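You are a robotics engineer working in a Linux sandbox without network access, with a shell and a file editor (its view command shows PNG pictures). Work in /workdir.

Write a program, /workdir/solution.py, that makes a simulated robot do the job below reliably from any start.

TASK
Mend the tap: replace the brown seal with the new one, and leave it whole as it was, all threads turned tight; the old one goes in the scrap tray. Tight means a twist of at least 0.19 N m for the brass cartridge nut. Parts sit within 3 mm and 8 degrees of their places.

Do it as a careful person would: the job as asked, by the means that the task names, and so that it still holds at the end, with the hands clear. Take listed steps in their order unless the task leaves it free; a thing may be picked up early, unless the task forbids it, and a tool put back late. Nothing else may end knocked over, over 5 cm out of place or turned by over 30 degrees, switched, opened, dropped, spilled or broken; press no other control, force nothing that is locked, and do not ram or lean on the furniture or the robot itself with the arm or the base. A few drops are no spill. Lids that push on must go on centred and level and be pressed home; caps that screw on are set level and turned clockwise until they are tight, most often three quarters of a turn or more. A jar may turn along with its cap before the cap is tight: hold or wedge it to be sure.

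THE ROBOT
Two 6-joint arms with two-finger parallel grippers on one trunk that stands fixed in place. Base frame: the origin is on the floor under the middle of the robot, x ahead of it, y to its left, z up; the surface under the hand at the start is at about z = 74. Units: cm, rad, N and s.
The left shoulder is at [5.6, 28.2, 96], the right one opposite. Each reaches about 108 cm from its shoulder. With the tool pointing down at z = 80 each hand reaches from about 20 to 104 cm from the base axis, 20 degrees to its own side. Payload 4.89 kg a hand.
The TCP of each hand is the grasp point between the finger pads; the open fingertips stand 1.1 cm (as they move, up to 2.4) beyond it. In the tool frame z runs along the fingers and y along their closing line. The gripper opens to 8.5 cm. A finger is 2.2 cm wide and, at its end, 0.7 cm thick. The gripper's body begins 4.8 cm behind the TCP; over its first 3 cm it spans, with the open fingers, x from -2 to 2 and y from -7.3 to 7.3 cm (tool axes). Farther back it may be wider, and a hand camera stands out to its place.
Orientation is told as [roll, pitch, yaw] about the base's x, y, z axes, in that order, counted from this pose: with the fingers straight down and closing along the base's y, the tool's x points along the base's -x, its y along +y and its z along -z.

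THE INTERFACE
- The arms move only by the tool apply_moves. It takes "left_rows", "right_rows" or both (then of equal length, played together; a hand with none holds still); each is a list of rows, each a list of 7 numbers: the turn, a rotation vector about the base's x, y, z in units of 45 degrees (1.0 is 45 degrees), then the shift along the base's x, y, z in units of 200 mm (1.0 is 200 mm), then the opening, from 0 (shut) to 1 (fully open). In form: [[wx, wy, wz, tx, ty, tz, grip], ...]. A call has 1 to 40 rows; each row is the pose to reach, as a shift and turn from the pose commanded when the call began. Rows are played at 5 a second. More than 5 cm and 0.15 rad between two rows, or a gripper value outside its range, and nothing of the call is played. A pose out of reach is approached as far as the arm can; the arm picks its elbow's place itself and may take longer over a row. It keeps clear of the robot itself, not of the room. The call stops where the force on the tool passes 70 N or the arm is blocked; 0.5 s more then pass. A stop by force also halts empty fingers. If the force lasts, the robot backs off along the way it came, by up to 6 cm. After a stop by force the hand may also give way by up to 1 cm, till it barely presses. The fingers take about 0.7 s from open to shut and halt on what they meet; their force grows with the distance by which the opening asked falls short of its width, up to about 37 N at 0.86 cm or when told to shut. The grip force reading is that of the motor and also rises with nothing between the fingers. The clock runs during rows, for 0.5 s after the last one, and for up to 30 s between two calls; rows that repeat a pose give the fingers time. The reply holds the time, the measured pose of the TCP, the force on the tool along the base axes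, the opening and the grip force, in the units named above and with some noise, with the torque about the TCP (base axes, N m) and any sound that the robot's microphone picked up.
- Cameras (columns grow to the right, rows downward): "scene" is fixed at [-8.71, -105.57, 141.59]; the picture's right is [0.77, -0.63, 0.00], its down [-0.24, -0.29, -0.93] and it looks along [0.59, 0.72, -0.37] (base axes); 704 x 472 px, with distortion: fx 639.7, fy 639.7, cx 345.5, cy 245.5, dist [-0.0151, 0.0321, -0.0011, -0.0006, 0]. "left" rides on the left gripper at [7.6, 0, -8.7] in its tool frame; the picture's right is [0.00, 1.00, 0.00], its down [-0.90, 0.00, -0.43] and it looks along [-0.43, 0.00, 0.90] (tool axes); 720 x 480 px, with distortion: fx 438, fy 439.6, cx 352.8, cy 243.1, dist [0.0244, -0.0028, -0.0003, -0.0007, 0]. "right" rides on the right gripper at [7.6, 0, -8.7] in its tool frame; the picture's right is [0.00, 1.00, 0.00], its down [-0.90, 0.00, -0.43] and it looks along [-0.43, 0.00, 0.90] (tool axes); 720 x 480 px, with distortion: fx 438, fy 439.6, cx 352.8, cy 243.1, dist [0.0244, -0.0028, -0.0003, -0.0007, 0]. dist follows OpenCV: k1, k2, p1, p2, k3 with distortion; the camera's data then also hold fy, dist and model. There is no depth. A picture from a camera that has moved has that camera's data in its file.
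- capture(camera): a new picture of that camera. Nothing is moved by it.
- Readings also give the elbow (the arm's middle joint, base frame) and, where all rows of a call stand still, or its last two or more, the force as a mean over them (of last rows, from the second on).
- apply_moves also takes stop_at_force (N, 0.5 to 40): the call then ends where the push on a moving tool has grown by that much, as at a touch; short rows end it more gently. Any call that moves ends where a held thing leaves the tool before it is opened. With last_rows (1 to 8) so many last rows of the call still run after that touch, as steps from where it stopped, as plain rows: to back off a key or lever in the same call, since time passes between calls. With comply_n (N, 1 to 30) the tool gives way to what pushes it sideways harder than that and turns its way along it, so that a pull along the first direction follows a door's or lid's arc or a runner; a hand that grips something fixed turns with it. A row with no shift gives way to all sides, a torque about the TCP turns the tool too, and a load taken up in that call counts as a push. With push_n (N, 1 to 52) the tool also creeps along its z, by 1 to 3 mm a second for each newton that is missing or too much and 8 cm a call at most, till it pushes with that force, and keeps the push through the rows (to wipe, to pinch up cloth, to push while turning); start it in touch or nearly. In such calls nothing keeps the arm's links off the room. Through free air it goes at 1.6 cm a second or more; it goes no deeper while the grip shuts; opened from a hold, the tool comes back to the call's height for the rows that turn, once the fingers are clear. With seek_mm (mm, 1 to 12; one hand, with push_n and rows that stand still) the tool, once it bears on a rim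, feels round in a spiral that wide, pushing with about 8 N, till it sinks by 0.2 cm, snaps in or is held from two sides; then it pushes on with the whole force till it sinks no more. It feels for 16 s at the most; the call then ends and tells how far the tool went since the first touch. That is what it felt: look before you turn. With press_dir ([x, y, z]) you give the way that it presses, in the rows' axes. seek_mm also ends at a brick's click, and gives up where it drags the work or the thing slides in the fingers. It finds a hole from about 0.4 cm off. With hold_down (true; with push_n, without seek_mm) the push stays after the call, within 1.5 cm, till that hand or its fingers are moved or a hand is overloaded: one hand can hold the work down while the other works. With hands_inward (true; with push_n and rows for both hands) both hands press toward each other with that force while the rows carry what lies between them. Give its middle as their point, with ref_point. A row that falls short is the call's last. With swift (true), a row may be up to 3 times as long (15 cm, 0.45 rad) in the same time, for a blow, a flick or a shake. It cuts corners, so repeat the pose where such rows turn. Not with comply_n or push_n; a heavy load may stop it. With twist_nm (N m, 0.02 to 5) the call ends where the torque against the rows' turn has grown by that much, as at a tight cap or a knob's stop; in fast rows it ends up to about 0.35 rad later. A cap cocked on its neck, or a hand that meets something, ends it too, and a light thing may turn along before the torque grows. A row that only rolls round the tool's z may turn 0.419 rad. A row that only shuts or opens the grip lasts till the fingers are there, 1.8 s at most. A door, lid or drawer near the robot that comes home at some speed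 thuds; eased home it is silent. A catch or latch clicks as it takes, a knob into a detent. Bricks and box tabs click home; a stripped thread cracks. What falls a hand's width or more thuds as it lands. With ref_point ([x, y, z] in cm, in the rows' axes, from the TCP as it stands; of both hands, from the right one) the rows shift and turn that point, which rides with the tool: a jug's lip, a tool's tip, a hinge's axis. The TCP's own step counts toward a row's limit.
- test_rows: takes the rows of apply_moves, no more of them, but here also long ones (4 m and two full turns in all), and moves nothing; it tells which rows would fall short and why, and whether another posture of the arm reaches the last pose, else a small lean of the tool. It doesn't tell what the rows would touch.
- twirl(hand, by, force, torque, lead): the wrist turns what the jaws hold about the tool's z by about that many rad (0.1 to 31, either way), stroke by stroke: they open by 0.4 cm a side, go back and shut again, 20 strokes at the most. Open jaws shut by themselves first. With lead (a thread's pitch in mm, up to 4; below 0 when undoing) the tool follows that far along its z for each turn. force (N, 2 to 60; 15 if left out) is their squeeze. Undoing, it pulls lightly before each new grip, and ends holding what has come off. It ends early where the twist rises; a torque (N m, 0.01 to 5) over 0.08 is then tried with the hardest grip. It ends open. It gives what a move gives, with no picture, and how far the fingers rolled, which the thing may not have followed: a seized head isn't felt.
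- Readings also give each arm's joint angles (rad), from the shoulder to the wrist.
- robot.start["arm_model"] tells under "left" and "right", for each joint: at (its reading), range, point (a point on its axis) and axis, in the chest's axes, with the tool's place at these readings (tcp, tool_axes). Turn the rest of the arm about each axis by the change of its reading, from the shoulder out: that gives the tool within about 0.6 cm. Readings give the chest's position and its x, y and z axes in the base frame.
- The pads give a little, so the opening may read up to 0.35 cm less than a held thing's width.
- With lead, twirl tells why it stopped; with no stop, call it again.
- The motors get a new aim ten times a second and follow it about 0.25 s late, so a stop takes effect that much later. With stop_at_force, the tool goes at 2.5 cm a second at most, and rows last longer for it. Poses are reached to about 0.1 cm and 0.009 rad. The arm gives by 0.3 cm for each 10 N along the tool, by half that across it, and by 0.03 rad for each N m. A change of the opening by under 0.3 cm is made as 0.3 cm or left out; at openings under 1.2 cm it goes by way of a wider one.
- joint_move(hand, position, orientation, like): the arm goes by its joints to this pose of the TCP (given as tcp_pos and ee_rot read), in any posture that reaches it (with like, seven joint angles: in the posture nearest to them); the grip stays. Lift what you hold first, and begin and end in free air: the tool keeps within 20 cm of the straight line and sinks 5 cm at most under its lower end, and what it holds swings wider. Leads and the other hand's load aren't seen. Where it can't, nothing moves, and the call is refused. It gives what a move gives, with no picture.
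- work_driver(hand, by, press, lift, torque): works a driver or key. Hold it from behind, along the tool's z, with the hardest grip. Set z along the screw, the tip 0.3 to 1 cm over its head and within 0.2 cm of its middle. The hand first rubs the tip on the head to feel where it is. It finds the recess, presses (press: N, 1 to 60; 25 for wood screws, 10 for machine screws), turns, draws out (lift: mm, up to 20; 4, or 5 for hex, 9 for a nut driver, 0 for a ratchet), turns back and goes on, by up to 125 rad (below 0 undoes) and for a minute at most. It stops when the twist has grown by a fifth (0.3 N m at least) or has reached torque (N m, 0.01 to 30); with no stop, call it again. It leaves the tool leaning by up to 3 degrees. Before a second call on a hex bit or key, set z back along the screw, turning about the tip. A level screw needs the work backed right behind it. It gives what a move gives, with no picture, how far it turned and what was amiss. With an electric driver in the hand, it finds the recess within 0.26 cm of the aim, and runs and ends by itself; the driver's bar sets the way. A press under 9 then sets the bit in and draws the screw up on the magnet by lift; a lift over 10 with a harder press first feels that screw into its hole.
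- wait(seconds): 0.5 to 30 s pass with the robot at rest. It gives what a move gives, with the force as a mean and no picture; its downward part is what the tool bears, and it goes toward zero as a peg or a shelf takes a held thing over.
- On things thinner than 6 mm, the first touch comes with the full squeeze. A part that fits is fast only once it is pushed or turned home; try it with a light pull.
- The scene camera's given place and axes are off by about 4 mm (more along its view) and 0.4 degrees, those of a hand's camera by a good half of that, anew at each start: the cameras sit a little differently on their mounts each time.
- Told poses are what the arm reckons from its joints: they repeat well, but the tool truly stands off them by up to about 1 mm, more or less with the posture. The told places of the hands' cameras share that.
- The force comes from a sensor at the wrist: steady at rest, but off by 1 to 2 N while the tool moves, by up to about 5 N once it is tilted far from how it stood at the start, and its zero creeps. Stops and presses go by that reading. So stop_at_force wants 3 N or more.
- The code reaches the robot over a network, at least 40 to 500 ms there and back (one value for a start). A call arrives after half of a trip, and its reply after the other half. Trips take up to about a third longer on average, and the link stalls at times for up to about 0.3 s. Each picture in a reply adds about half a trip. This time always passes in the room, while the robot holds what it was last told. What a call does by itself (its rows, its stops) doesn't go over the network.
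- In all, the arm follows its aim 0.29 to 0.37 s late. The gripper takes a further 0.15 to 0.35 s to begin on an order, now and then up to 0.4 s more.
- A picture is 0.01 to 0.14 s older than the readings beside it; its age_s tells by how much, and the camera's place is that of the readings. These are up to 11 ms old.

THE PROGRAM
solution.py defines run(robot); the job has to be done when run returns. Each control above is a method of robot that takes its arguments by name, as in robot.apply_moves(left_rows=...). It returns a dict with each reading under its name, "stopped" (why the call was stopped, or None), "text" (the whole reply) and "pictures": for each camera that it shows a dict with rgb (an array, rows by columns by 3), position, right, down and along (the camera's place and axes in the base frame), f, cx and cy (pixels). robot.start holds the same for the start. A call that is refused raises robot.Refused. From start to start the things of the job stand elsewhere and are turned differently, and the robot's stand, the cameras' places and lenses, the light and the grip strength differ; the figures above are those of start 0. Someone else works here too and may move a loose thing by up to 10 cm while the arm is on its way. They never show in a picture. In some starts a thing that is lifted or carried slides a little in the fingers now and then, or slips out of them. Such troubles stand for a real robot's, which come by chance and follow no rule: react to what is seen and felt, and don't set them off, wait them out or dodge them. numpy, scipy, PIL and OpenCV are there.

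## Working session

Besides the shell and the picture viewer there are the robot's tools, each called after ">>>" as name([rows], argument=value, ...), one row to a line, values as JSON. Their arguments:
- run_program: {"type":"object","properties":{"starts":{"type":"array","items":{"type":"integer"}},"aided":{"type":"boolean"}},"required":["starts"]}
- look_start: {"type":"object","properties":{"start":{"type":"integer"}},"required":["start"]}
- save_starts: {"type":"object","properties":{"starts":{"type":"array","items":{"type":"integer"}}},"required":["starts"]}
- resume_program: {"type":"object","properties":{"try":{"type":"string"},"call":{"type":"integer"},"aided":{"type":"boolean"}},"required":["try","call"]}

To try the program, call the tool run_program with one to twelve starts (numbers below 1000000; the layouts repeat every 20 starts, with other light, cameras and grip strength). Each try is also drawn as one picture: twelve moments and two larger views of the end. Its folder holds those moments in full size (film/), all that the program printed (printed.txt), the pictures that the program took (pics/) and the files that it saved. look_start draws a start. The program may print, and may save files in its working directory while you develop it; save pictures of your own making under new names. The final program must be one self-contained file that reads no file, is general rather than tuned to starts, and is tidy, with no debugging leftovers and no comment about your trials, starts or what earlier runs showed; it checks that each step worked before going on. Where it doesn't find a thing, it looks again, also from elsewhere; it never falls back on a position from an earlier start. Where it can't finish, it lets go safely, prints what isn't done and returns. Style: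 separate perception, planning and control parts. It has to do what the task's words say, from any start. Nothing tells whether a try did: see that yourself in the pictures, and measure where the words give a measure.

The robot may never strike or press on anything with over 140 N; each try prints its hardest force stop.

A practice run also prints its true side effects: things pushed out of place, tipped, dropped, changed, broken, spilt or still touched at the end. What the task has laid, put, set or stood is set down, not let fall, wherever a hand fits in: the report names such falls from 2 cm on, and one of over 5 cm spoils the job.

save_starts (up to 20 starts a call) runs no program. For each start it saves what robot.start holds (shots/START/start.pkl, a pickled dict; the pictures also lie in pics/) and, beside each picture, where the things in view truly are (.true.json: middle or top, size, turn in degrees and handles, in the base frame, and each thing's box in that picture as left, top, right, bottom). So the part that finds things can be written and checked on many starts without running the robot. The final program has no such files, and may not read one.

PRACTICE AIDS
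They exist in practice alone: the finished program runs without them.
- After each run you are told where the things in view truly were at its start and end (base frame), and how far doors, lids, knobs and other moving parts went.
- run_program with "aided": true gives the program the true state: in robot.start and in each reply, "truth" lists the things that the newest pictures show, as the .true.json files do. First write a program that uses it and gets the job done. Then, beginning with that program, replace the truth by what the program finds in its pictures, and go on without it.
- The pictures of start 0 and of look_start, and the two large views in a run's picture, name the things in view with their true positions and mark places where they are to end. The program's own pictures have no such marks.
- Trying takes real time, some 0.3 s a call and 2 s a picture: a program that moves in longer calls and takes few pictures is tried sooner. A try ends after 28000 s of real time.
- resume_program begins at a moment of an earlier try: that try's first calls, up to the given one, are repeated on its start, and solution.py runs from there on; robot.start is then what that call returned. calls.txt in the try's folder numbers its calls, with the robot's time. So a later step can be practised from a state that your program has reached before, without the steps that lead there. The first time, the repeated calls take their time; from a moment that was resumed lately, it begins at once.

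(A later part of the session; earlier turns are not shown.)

```bash
cd /workdir; cat dev/m.py dev/ev.py dev/ortho.py dev/p.sh; ls runs/027_start2; cat shots/0/pics/000_scene.true.json | head -c 3000
```

```text
import sys,glob,os,pickle,re
from PIL import Image, ImageDraw
# usage: m.py run_dir_prefix cols scale regex|a:b
ds=sorted(glob.glob(f'/workdir/runs/{sys.argv[1]}*'))
cols=int(sys.argv[2]); sc=float(sys.argv[3]); sel=sys.argv[4] if len(sys.argv)>4 else '.'
items=[]
for d in ds:
    fs=[f for f in sorted(glob.glob(d+'/pics/*.png'),key=lambda f:int(os.path.basename(f).split('_')[0])) if not os.path.basename(f).startswith('000')]
    L=pickle.load(open(d+'/log.pkl','rb')) if os.path.exists(d+'/log.pkl') else [dict(tag='')]*len(fs)
    fs=fs[-len(L):]
    it=[(f,os.path.basename(d)+' '+os.path.basename(f)[:-4]+' '+l['tag']) for f,l in zip(fs,L)]
    if re.fullmatch(r'-?\d*:-?\d*',sel):
        a,b=sel.split(':'); it=it[int(a or 0):int(b) if b else None]
    else: it=[i for i in it if re.search(sel,i[1])]
    items+=it
w,h=int(720*sc),int(480*sc)
W=Image.new('RGB',(w*cols,h*((len(items)+cols-1)//cols)))
for i,(f,t) in enumerate(items):
    im=Image.open(f).convert('RGB')
    if 'scene' not in f: im=im.rotate(180)
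    im=im.resize((w,h),Image.LANCZOS); ImageDraw.Draw(im).text((4,h-14),t,fill=(255,255,0))
    W.paste(im,((i%cols)*w,(i//cols)*h))
W.save('/workdir/pics/a.png'); print(len(items),W.size)
import sys,glob,re,numpy as np,os
for d in sorted(glob.glob(f'/workdir/runs/{sys.argv[1]}*')):
    print('==',os.path.basename(d))
    f=d+'/log.txt' if os.path.exists(d+'/log.txt') else d+'/printed.txt'
    prev=None; last=''
    for l in open(f):
        l=l.rstrip()
        if l.startswith('LOOK'): last=' '.join(l.split()[1:3])
        if re.search('LOST|RIM|ON TA|GAVE|thud|crack|left the|blocked|seated False|give ',l) and not l.startswith('LOOK'): print('  !',last,'|',l[:210])
        m=re.search(r'a([\d.]+) w([\d.]+) g([\d.]+) (\[.*?\]) T(\d+) Y(-?\d+) in(\[.*?\])',l)
        if m and float(m[1])<float(m[2])+0.01 and float(m[3])>2 and float(m[2])>1:
            v=np.array(eval(m[7])); T=int(m[5])
            if prev is not None and (np.abs(v-prev[0]).max()>0.22 or abs(T-prev[1])>2) and np.abs(v).max()<5: print('  slide',last,'|',prev,'->',v,T,l[:45])
            prev=(v,T)
        elif m or l.startswith('grip'): prev=None
        if l.startswith('OFFSET') and 'seal' in l: print('  ',l)
import pickle,json,numpy as np,cv2,sys
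def proj(c,P):
    d=P-np.array(c['position']); x=d@np.array(c['right']); y=d@np.array(c['down']); z=d@np.array(c['along'])
    z=np.maximum(z,1e-3);x=x/z;y=y/z
    k1,k2,p1,p2,k3=c['dist']; r2=x*x+y*y; s=1+k1*r2+k2*r2*r2
    u=x*s+2*p1*x*y+p2*(r2+2*x*x); v=y*s+p1*(r2+2*y*y)+2*p2*x*y
    u=np.where(r2<1.3,u,99)
    return c['f']*u+c['cx'],c['fy']*v+c['cy']
tiles=[]
for s in range(int(sys.argv[1]),int(sys.argv[2])):
    st=pickle.load(open(f'shots/{s}/start.pkl','rb'))
    T=[t for k in('right','left','scene') for t in json.load(open(f'shots/{s}/pics/000_{k}.true.json'))['things']]
    tap=[t for t in T if t['name']=='chrome dome'][0]['centre']
    xs=tap[0]+np.arange(30,-45,-0.25); ys=tap[1]+np.arange(55,-55,-0.25)
    X,Y=np.meshgrid(xs,ys,indexing='ij'); P=np.stack([X,Y,X*0+74],-1)
    out=np.zeros(X.shape+(3,),np.uint8)
    for k in('scene','left','right'):
        c=st['pictures'][k]; u,v=proj(c,P)
        im=cv2.remap(c['rgb'],u.astype('f4'),v.astype('f4'),cv2.INTER_LINEAR)
        m=(u>0)&(u<c['rgb'].shape[1]-1)&(v>0)&(v<(c['rgb'].shape[0]-1 if k=='scene' else 330))
        out[m]=im[m]
    for g in range(-40,31,10): out[int((30-g)*4)%300,::4]=(0,255,0)
    for g in range(-50,51,10): out[::4,int((55-g)*4)]=(0,255,0)
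    cv2.putText(out,f'{s} {tap[:2]}',(5,20),0,0.6,(255,255,0),2)
    tiles.append(out)
rows=[np.hstack(tiles[i:i+3]) for i in range(0,len(tiles)-2,3)]
cv2.imwrite('pics/a.png',np.vstack(rows)[...,::-1])
#!/bin/bash
# print last run's log
d=$(ls -d /workdir/runs/*/ | tail -${1:-1} | head -1); echo $d
sed -e 's/ *\[".*joints allow.*\]"\]//' $d/printed.txt | cut -c1-${2:-700}
calls.txt
film
film.png
log.pkl
pics
printed.txt
solution.py
{"time_s": 0.0, "things": [{"name": "new seal", "centre": [73.6, -24.3, 75.7], "size": [5.3, 5.3, 0.7], "yaw": -114.0, "tilt": 0, "foot_top_z": [75.4, 76.1], "box": [385, 328, 412, 344]}, {"name": "chrome spout", "centre": [65.0, 7.6, 81.0], "size": [5.2, 14.4, 3.5], "yaw": -140.0, "tilt": 1, "foot_top_z": [79.1, 82.9], "box": [245, 265, 307, 286]}, {"name": "white bearing ring", "centre": [68.0, 4.0, 83.2], "size": [5.2, 5.2, 0.7], "yaw": -90.0, "tilt": 1, "foot_top_z": [82.8, 83.6], "box": [284, 266, 307, 272]}, {"name": "chrome dome", "centre": [68.0, 4.0, 85.4], "size": [5.6, 5.6, 3.6], "yaw": -90.0, "tilt": 0, "foot_top_z": [83.5, 87.2], "box": [283, 250, 308, 270]}, {"name": "tap lever", "centre": [64.7, 4.0, 88.7], "size": [4.4, 11.0, 2.6], "yaw": -90.0, "tilt": 0, "foot_top_z": [87.5, 90.0], "box": [260, 235, 305, 253]}, {"name": "brown seal", "centre": [68.0, 4.0, 79.0], "size": [5.3, 5.3, 0.7], "yaw": -90.0, "tilt": 1, "foot_top_z": [78.6, 79.4], "box": [285, 283, 307, 290]}, {"name": "scrap tray", "top": [71.0, 34.0, 74.4], "size": [16.4, 11.4], "yaw": -90.0}, {"name": "scrap tray", "centre": [71.0, 34.0, 75.2], "size": [17.0, 12.0, 2.4], "yaw": -90.0, "tilt": 0, "foot_top_z": [74.0, 76.4], "box": [206, 239, 275, 274]}, {"name": "seal rest", "centre": [73.6, -24.3, 74.7], "size": [9.0, 7.0, 1.4], "yaw": -114.0, "tilt": 0, "foot_top_z":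 [74.0, 75.4], "box": [375, 327, 422, 357]}]}
```

```bash
cd /workdir; grep -n "roll\|LOOK nut tight\|wait" runs/027_start2/printed.txt | tail -45 | cut -c1-230; echo; grep -n "nut tight" -B8 runs/027_start{0,1,4,5}/printed.txt | cut -c1-230
```

```text
59:roll   103.2 p[68.04, -1.01, 86.52] e[0.0, 0.01, -1.57] f[-0.8, -0.1, 0.6] tz0.01 a6.2 w6.24 g0.0 [68.0, -1.0, 85.0] T0 Y-90 in[-0.0, -0.05, 1.52]  
63:roll   109.1 p[68.02, -1.01, 86.51] e[0.0, 0.01, -2.37] f[0.3, 0.4, 0.1] tz0.0 a6.2 w6.24 g0.1 [68.0, -1.0, 85.0] T0 Y-90 in[-0.02, -0.02, 1.51]  
66:roll   115.0 p[68.03, -1.01, 86.53] e[-0.0, 0.0, -2.28] f[-0.5, 0.5, -0.1] tz-0.33 a0.0 w4.91 g30.8 [68.0, -1.0, 85.1] T0 Y-85 in[-0.01, -0.02, 1.43]  
67:roll   116.7 p[68.03, -1.01, 86.53] e[-0.01, 0.0, -2.18] f[0.2, 0.2, 0.1] tz-0.25 a0.0 w4.91 g30.6 [68.0, -1.0, 85.1] T0 Y-79 in[-0.01, -0.02, 1.43]  
68:roll   118.4 p[68.03, -1.01, 86.53] e[-0.01, 0.0, -2.07] f[-0.7, -0.2, -0.2] tz-0.18 a0.0 w4.91 g30.7 [68.0, -1.0, 85.1] T0 Y-73 in[-0.01, -0.02, 1.43]  
70:roll   123.3 p[68.03, -1.0, 86.64] e[0.0, -0.0, 2.38] f[-1.6, -0.3, 1.7] tz0.0 a0.0 w4.91 g30.7 [68.0, -1.0, 85.2] T0 Y-178 in[-0.02, 0.02, 1.44]  
72:roll   129.3 p[68.03, -1.01, 86.59] e[0.0, -0.0, -2.37] f[0.1, 0.7, -0.1] tz0.01 a6.2 w6.24 g0.0 [68.0, -1.0, 85.2] T0 Y-178 in[-0.01, -0.03, 1.39]  
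76:roll   138.0 p[68.02, -1.01, 86.8] e[0.0, 0.0, 2.37] f[0.1, 0.5, 0.5] tz-0.01 a0.0 w4.91 g30.8 [68.0, -1.0, 85.3] T0 Y93 in[-0.02, 0.01, 1.5]  
78:roll   143.8 p[68.01, -1.02, 86.73] e[0.0, 0.0, -2.37] f[-0.6, 0.5, -0.4] tz0.04 a6.2 w6.24 g0.0 [68.0, -1.0, 85.3] T0 Y93 in[0.0, -0.02, 1.43]  
82:roll   152.8 p[68.03, -1.0, 86.85] e[-0.0, -0.0, 2.37] f[-0.3, 0.2, 0.0] tz-0.04 a0.0 w4.91 g29.9 [68.0, -1.0, 85.4] T0 Y5 in[-0.02, 0.02, 1.45]  
84:roll   158.5 p[68.04, -1.0, 86.85] e[0.0, -0.0, -2.37] f[-0.4, 1.1, 0.0] tz0.01 a6.2 w6.24 g0.1 [68.0, -1.0, 85.4] T0 Y5 in[-0.03, -0.03, 1.45]  
88:roll   167.9 p[68.02, -1.01, 87.0] e[-0.0, -0.01, 2.37] f[-0.2, 0.1, 1.3] tz0.0 a0.0 w4.88 g30.4 [68.0, -1.0, 85.5] T0 Y-84 in[-0.01, 0.01, 1.5]  
90:roll   173.7 p[68.02, -1.04, 87.0] e[-0.01, 0.0, -2.37] f[-0.2, 0.5, 0.1] tz0.02 a6.2 w6.24 g0.2 [68.0, -1.0, 85.5] T0 Y-84 in[0.01, -0.03, 1.5]  
94:roll   182.9 p[68.07, -1.06, 87.1] e[-0.0, 0.0, 2.37] f[-2.1, -4.1, 1.2] tz-0.02 a0.0 w4.88 g30.8 [68.0, -1.0, 85.6] T0 Y-173 in[-0.1, 0.01, 1.5]  
96:roll   188.6 p[67.99, -0.95, 87.06] e[-0.0, -0.0, -2.37] f[-0.6, 0.8, -0.2] tz0.04 a6.2 w6.24 g0.1 [68.0, -1.0, 85.6] T0 Y-172 in[-0.02, 0.05, 1.46]  
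100:roll   196.3 p[68.03, -0.99, 87.17] e[0.0, -0.0, 0.0] f[-0.5, 0.3, -0.7] tz0.03 a0.0 w4.91 g30.9 [68.0, -1.0, 85.7] T0 Y-36 in[0.04, -0.01, 1.47]  
204:wait   396.2 p[68.06, -2.02, 89.11] e[-0.01, 0.9, -1.57] f[-0.4, 3.3, -2.4] tz-0.06 a3.2 w5.29 g30.6 [68.1, -1.1, 88.0] T1 Y-89 in[-0.3, 0.05, 1.41]  
214:roll   414.8 p[68.01, -1.03, 100.04] e[-0.0, -0.01, 0.0] f[-1.0, -0.4, 0.3] tz0.02 a6.5 w6.56 g0.1 [68.0, -1.0, 78.9] T0 Y-88 in[0.16, 0.09, 21.14]  
254:roll   483.4 p[53.0, -1.01, 76.16] e[-0.0, -0.01, -1.57] f[-1.1, 0.0, 0.1] tz0.03 a7.0 w7.04 g0.1 [53.0, -1.0, 74.3] T0 Y-90 in[0.02, 0.0, 1.86]  
257:roll   489.8 p[52.99, -1.0, 76.18] e[-0.01, 0.0, -0.0] f[-1.0, 0.7, 0.1] tz0.04 a7.0 w7.07 g0.1 [53.0, -1.0, 74.3] T0 Y-90 in[-0.01, 0.01, 1.88]  
277:roll   525.4 p[53.04, 11.03, 77.08] e[0.0, -0.0, -1.58] f[0.1, 0.0, -0.5] tz0.03 a6.5 w6.53 g0.0 [53.0, 11.0, 75.5] T0 Y-36 in[-0.03, -0.04, 1.58]  
280:roll   532.0 p[53.04, 11.04, 77.1] e[0.0, -0.01, -0.0] f[-0.6, 0.8, 0.1] tz0.01 a6.5 w6.53 g0.1 [53.0, 11.0, 75.5] T0 Y-37 in[0.05, -0.04, 1.6]  
291:roll   551.8 p[67.98, -0.97, 87.61] e[-0.0, 0.0, 2.38] f[0.1, 0.1, 0.1] tz0.04 a6.2 w6.24 g0.1 [68.0, -1.0, 85.7] T0 Y-36 in[0.03, 0.02, 1.91]  
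295:roll   561.8 p[67.98, -1.04, 87.01] e[0.0, 0.0, -2.37] f[-0.7, 0.0, 0.9] tz0.05 a0.0 w4.91 g30.5 [68.0, -1.0, 85.5] T0 Y52 in[0.04, -0.01, 1.51]  
297:roll   567.6 p[68.04, -1.0, 87.02] e[-0.01, 0.0, 2.37] f[-0.3, 0.7, 0.0] tz0.02 a6.2 w6.24 g0.0 [68.0, -1.0, 85.5] T0 Y52 in[-0.03, 0.04, 1.52]  
301:roll   576.7 p[68.02, -1.0, 86.9] e[0.0, -0.0, -2.37] f[-0.3, 0.4, -0.1] tz0.02 a0.0 w4.88 g30.5 [68.0, -1.0, 85.4] T0 Y141 in[-0.01, -0.01, 1.5]  
303:roll   582.5 p[67.99, -0.99, 86.88] e[-0.0, -0.0, 2.37] f[-0.9, -0.1, -0.2] tz0.02 a6.2 w6.24 g0.2 [68.0, -1.0, 85.4] T0 Y141 in[0.02, 0.0, 1.48]  
307:roll   592.6 p[68.0, -0.98, 86.77] e[0.0, -0.0, -2.37] f[-0.7, 0.2, -0.4] tz0.04 a0.0 w4.88 g30.6 [68.0, -1.0, 85.3] T0 Y-131 in[-0.01, 0.01, 1.47]  
309:roll   598.4 p[68.01, -0.98, 86.78] e[0.01, 0.0, 2.37] f[0.0, 0.1, 0.6] tz0.04 a6.2 w6.24 g0.1 [68.0, -1.0, 85.3] T0 Y-131 in[0.01, 0.01, 1.48]  
313:roll   608.8 p[68.03, -0.99, 86.68] e[0.0, -0.01, -2.37] f[-0.8, 0.0, 0.0] tz0.05 a0.0 w4.91 g30.8 [68.0, -1.0, 85.2] T0 Y-43 in[-0.02, -0.02, 1.48]  
315:roll   614.5 p[68.04, -1.01, 86.64] e[0.0, 0.0, 2.38] f[-0.7, 0.3, 0.2] tz0.05 a6.2 w6.24 g0.0 [68.0, -1.0, 85.2] T0 Y-43 in[-0.04, 0.01, 1.44]  
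319:roll   623.9 p[68.02, -0.98, 86.62] e[0.0, 0.0, -2.38] f[-0.2, -0.2, 3.3] tz0.1 a0.0 w4.91 g30.7 [68.0, -1.0, 85.1] T0 Y46 in[-0.03, 0.0, 1.52]  
321:roll   629.8 p[68.02, -0.97, 86.59] e[0.0, -0.0, 2.36] f[-0.9, 0.3, 0.1] tz0.03 a6.2 w6.24 g0.1 [68.0, -1.0, 85.1] T0 Y46 in[0.01, 0.04, 1.49]  
325:roll   637.6 p[68.01, -1.05, 86.61] e[-0.0, -0.0, 1.32] f[-1.2, 0.5, -0.2] tz-0.07 a0.0 w4.91 g30.1 [68.0, -1.0, 85.1] T0 Y-14 in[-0.04, 0.02, 1.51] SR 4  torque grew by the amount asked; the command 
326:roll   639.3 p[68.01, -1.05, 86.61] e[-0.0, -0.0, 1.28] f[-1.0, -0.3, 0.2] tz0.18 a0.0 w4.91 g30.8 [68.0, -1.0, 85.1] T0 Y-17 in[-0.04, 0.03, 1.51]  
327:roll   641.0 p[68.0, -1.05, 86.61] e[-0.0, -0.0, 1.22] f[-1.0, 0.1, -0.4] tz0.22 a0.0 w4.91 g30.8 [68.0, -1.0, 85.1] T0 Y-20 in[-0.04, 0.02, 1.51]  
328:roll   642.7 p[68.0, -1.04, 86.61] e[-0.0, -0.0, 1.16] f[-0.5, 0.5, 0.0] tz0.29 a0.0 w4.91 g30.8 [68.0, -1.0, 85.1] T0 Y-23 in[-0.03, 0.02, 1.51]  
329:roll   644.4 p[68.0, -1.04, 86.61] e[-0.0, -0.0, 1.1] f[0.0, 0.7, 0.3] tz0.34 a0.0 w4.91 g30.6 [68.0, -1.0, 85.1] T0 Y-27 in[-0.03, 0.02, 1.51]  
330:wait   645.8 p[68.0, -1.04, 86.61] e[-0.0, -0.0, 1.1] f[-0.5, 0.4, 0.0] tz0.32 a0.0 w4.91 g30.4 [68.0, -1.0, 85.1] T0 Y-27 in[-0.03, 0.02, 1.51]  
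331:LOOK nut tight 645.8 p[68.0, -1.04, 86.61] e[-0.0, -0.0, 1.1] f[-0.5, 0.4, 0.0] tz0.32 a0.0 w4.91 g30.4 [68.0, -1.0, 85.1] T0 Y-27 in[-0.03, 0.02, 1.51]  
342:roll   666.6 p[53.01, 23.09, 76.95] e[-0.0, -0.0, -1.57] f[-0.9, -0.2, -0.2] tz0.05 a7.5 w7.51 g0.0 [53.0, 23.1, 75.8] T0 Y-90 in[0.02, -0.01, 1.15]  
345:roll   672.8 p[53.0, 23.08, 76.96] e[-0.01, 0.0, 0.01] f[-0.7, 0.6, -0.3] tz0.03 a7.5 w7.48 g0.0 [53.0, 23.1, 75.8] T0 Y-90 in[-0.0, 0.03, 1.16]  

runs/027_start0/printed.txt-300-grip   503.6 p[67.98, 3.94, 86.57] e[0.0, 0.0, 2.37] f[-1.5, -1.3, 2.3] tz0.0 a0.0 w4.88 g36.7 [68.0, 4.0, 85.1] T0 Y40 in[-0.03, -0.06, 1.47]  
runs/027_start0/printed.txt-301-       504.8 p[67.98, 3.94, 86.57] e[0.0, 0.0, 2.37] f[0.8, 0.0, 0.5] tz0.04 a0.0 w4.88 g36.8 [68.0, 4.0, 85.1] T0 Y40 in[-0.03, -0.06, 1.47]  
runs/027_start0/printed.txt-302-roll   507.0 p[67.97, 3.94, 86.45] e[0.0, 0.0, -0.05] f[0.0, -0.1, -0.1] tz-0.03 a0.0 w4.88 g36.0 [68.0, 4.0, 85.0] T0 Y-75 in[-0.03, 0.06, 1.45] SR 8  torque grew by the amount asked; the command 
runs/027_start0/printed.txt-303-roll   508.4 p[67.97, 3.94, 86.45] e[0.0, 0.0, -0.08] f[0.8, 0.1, -0.3] tz0.03 a0.0 w4.88 g36.4 [68.0, 4.0, 85.0] T0 Y-77 in[-0.02, 0.06, 1.45]  
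runs/027_start0/printed.txt-304-roll   509.7 p[67.97, 3.95, 86.45] e[0.0, 0.0, -0.14] f[1.2, 0.5, -0.6] tz0.02 a0.0 w4.88 g36.2 [68.0, 4.0, 85.0] T0 Y-81 in[-0.02, 0.05, 1.45]  
runs/027_start0/printed.txt-305-roll   511.1 p[67.97, 3.95, 86.45] e[0.0, 0.0, -0.21] f[-0.2, -0.6, -0.4] tz0.04 a0.0 w4.88 g36.5 [68.0, 4.0, 85.0] T0 Y-84 in[-0.02, 0.06, 1.45]  
runs/027_start0/printed.txt-306-roll   512.5 p[67.96, 3.95, 86.45] e[0.0, 0.0, -0.25] f[0.3, -0.8, -0.2] tz0.74 a0.0 w4.92 g36.6 [68.0, 4.0, 85.0] T0 Y-84 in[-0.03, 0.06, 1.45]  
runs/027_start0/printed.txt-307-wait   513.6 p[67.96, 3.95, 86.45] e[0.0, 0.0, -0.25] f[0.1, -0.9, -0.2] tz0.75 a0.0 w4.92 g36.8 [68.0, 4.0, 85.0] T0 Y-84 in[-0.03, 0.06, 1.45]  
runs/027_start0/printed.txt:308:LOOK nut tight 513.6 p[67.96, 3.95, 86.45] e[0.0, 0.0, -0.25] f[0.1, -0.9, -0.2] tz0.75 a0.0 w4.92 g36.8 [68.0, 4.0, 85.0] T0 Y-84 in[-0.03, 0.06, 1.45]  
--
runs/027_start1/printed.txt-313-grip   542.9 p[67.93, -5.92, 86.55] e[0.0, 0.0, 2.37] f[-1.3, -0.9, 2.0] tz-0.03 a0.0 w4.92 g38.2 [68.0, -6.0, 85.1] T0 Y46 in[0.11, 0.01, 1.45]  
runs/027_start1/printed.txt-314-       544.1 p[67.93, -5.92, 86.55] e[0.0, 0.0, 2.37] f[0.2, -0.4, 2.9] tz-0.04 a0.0 w4.92 g38.2 [68.0, -6.0, 85.1] T0 Y46 in[0.11, 0.01, 1.45]  
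runs/027_start1/printed.txt-315-roll   546.5 p[67.85, -5.94, 86.44] e[-0.0, 0.0, -0.15] f[-3.1, -0.7, 0.2] tz-0.04 a0.0 w4.92 g37.5 [68.0, -6.0, 85.0] T0 Y-79 in[-0.16, -0.03, 1.44] SR 8  torque grew by the amount asked; the comma
runs/027_start1/printed.txt-316-roll   547.9 p[67.85, -5.94, 86.44] e[-0.0, 0.01, -0.21] f[-5.0, -1.0, 0.8] tz0.06 a0.0 w4.92 g38.0 [68.0, -6.0, 85.0] T0 Y-82 in[-0.17, -0.02, 1.44]  
runs/027_start1/printed.txt-317-roll   549.3 p[67.86, -5.93, 86.44] e[-0.0, 0.01, -0.27] f[-4.3, -1.2, 0.9] tz0.04 a0.0 w4.92 g37.7 [68.0, -6.0, 85.0] T0 Y-86 in[-0.16, -0.02, 1.44]  
runs/027_start1/printed.txt-318-roll   550.8 p[67.85, -5.93, 86.44] e[-0.0, 0.0, -0.33] f[-5.1, -0.8, 1.9] tz0.04 a0.0 w4.92 g37.6 [68.0, -6.0, 85.0] T0 Y-89 in[-0.16, -0.01, 1.44]  
runs/027_start1/printed.txt-319-roll   552.2 p[67.86, -5.92, 86.44] e[-0.0, 0.0, -0.38] f[-3.7, -0.9, 1.1] tz0.38 a0.0 w4.92 g38.0 [68.0, -6.0, 85.0] T0 Y-92 in[-0.16, -0.02, 1.44]  
runs/027_start1/printed.txt-320-wait   553.5 p[67.86, -5.92, 86.44] e[-0.0, 0.0, -0.38] f[-3.6, -1.1, 1.1] tz0.37 a0.0 w4.92 g38.0 [68.0, -6.0, 85.0] T0 Y-92 in[-0.16, -0.02, 1.44]  
runs/027_start1/printed.txt:321:LOOK nut tight 553.5 p[67.86, -5.92, 86.44] e[-0.0, 0.0, -0.38] f[-3.6, -1.1, 1.1] tz0.37 a0.0 w4.92 g38.0 [68.0, -6.0, 85.0] T0 Y-92 in[-0.16, -0.02, 1.44]  
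--
runs/027_start4/printed.txt-316-       567.0 p[67.92, -5.93, 86.62] e[-0.0, 0.0, 2.37] f[-0.2, -1.3, 5.5] tz-0.04 a0.0 w4.92 g39.2 [68.0, -6.0, 85.1] T0 Y47 in[0.11, -0.0, 1.52]  
runs/027_start4/printed.txt-317-roll   569.8 p[67.91, -5.98, 86.53] e[-0.01, 0.0, -0.23] f[-1.8, -0.6, 0.8] tz-0.06 a0.0 w4.92 g38.4 [68.0, -6.0, 85.0] T0 Y-81 in[-0.1, 0.01, 1.53] SR 9  torque grew by the amount asked; the comman
runs/027_start4/printed.txt-318-roll   571.3 p[67.91, -5.97, 86.53] e[-0.01, 0.0, -0.28] f[-3.8, -0.6, 1.9] tz0.02 a0.0 w4.92 g38.6 [68.0, -6.0, 85.0] T0 Y-84 in[-0.1, 0.01, 1.53]  
runs/027_start4/printed.txt-319-roll   572.8 p[67.91, -5.97, 86.52] e[-0.01, 0.0, -0.34] f[-3.3, -0.8, 1.7] tz0.02 a0.0 w4.92 g39.2 [68.0, -6.0, 85.0] T0 Y-88 in[-0.09, 0.01, 1.52]  
runs/027_start4/printed.txt-320-roll   574.3 p[67.91, -5.97, 86.52] e[-0.0, -0.0, -0.4] f[-2.9, -0.6, 0.7] tz0.04 a0.0 w4.92 g39.3 [68.0, -6.0, 85.0] T0 Y-91 in[-0.09, 0.02, 1.52]  
runs/027_start4/printed.txt-321-roll   575.8 p[67.92, -5.97, 86.52] e[-0.0, 0.0, -0.46] f[-2.1, -0.2, 0.4] tz0.04 a0.0 w4.92 g39.1 [68.0, -6.0, 85.0] T0 Y-94 in[-0.08, 0.02, 1.52]  
runs/027_start4/printed.txt-322-roll   577.3 p[68.01, -5.98, 86.5] e[-0.0, 0.0, -0.51] f[-1.8, -2.4, 1.2] tz0.36 a0.0 w4.92 g38.7 [68.0, -6.0, 85.0] T0 Y-96 in[-0.0, -0.01, 1.5]  
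runs/027_start4/printed.txt-323-wait   578.6 p[68.01, -5.98, 86.5] e[-0.0, 0.0, -0.51] f[-1.9, -2.4, 1.3] tz0.33 a0.0 w4.92 g38.7 [68.0, -6.0, 85.0] T0 Y-96 in[-0.0, -0.01, 1.5]  
runs/027_start4/printed.txt:324:LOOK nut tight 578.6 p[68.01, -5.98, 86.5] e[-0.0, 0.0, -0.51] f[-1.9, -2.4, 1.3] tz0.33 a0.0 w4.92 g38.7 [68.0, -6.0, 85.0] T0 Y-96 in[-0.0, -0.01, 1.5]  
--
runs/027_start5/printed.txt-304-roll   582.8 p[67.99, -6.0, 86.43] e[-0.0, 0.0, -0.34] f[-1.0, -0.5, -0.5] tz0.04 a0.0 w4.91 g30.1 [68.0, -6.0, 85.0] T0 Y-75 in[-0.01, 0.01, 1.43]  
runs/027_start5/printed.txt-305-roll   584.5 p[67.99, -6.0, 86.43] e[-0.0, 0.0, -0.4] f[0.8, 0.7, 0.2] tz-0.04 a0.0 w4.91 g31.5 [68.0, -6.0, 85.0] T0 Y-78 in[-0.01, 0.01, 1.43]  
runs/027_start5/printed.txt-306-roll   586.1 p[67.99, -6.0, 86.43] e[-0.0, 0.0, -0.46] f[-1.1, -0.3, 0.7] tz0.03 a0.0 w4.91 g30.5 [68.0, -6.0, 85.0] T0 Y-82 in[-0.01, 0.01, 1.43]  
runs/027_start5/printed.txt-307-roll   587.6 p[67.99, -6.0, 86.44] e[-0.0, 0.0, -0.52] f[-0.5, -0.8, 0.0] tz0.03 a0.0 w4.91 g30.5 [68.0, -6.0, 85.0] T0 Y-85 in[-0.01, 0.01, 1.44]  
runs/027_start5/printed.txt-308-roll   589.2 p[67.99, -6.0, 86.44] e[-0.0, 0.0, -0.58] f[-2.2, -0.7, 0.2] tz-0.02 a0.0 w4.91 g30.9 [68.0, -6.0, 85.0] T0 Y-88 in[-0.01, 0.01, 1.44]  
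runs/027_start5/printed.txt-309-roll   591.0 p[67.99, -6.0, 86.44] e[-0.0, 0.0, -0.64] f[1.5, 0.7, 0.0] tz-0.05 a0.0 w4.91 g30.4 [68.0, -6.0, 85.0] T0 Y-91 in[-0.01, 0.01, 1.44]  
runs/027_start5/printed.txt-310-roll   593.5 p[67.99, -5.99, 86.45] e[-0.0, 0.0, -0.68] f[0.0, -0.2, -2.9] tz0.6 a0.0 w4.91 g30.7 [68.0, -6.0, 85.0] T0 Y-93 in[-0.02, 0.0, 1.45]  
runs/027_start5/printed.txt-311-wait   594.8 p[67.99, -6.0, 86.45] e[-0.0, 0.0, -0.68] f[-0.3, -0.3, -3.3] tz0.54 a0.0 w4.91 g30.4 [68.0, -6.0, 85.0] T0 Y-93 in[-0.01, 0.01, 1.45]  
runs/027_start5/printed.txt:312:LOOK nut tight 594.8 p[67.99, -6.0, 86.45] e[-0.0, 0.0, -0.68] f[-0.3, -0.3, -3.3] tz0.54 a0.0 w4.91 g30.4 [68.0, -6.0, 85.0] T0 Y-93 in[-0.01, 0.01, 1.45]  
```

```bash
cd /workdir; python dev/m.py 027_start0 3 0.7 'survey|lever search|lever under|lever over tap|spout search|spout over tap'
```

```text
11 (1509, 1344)
```

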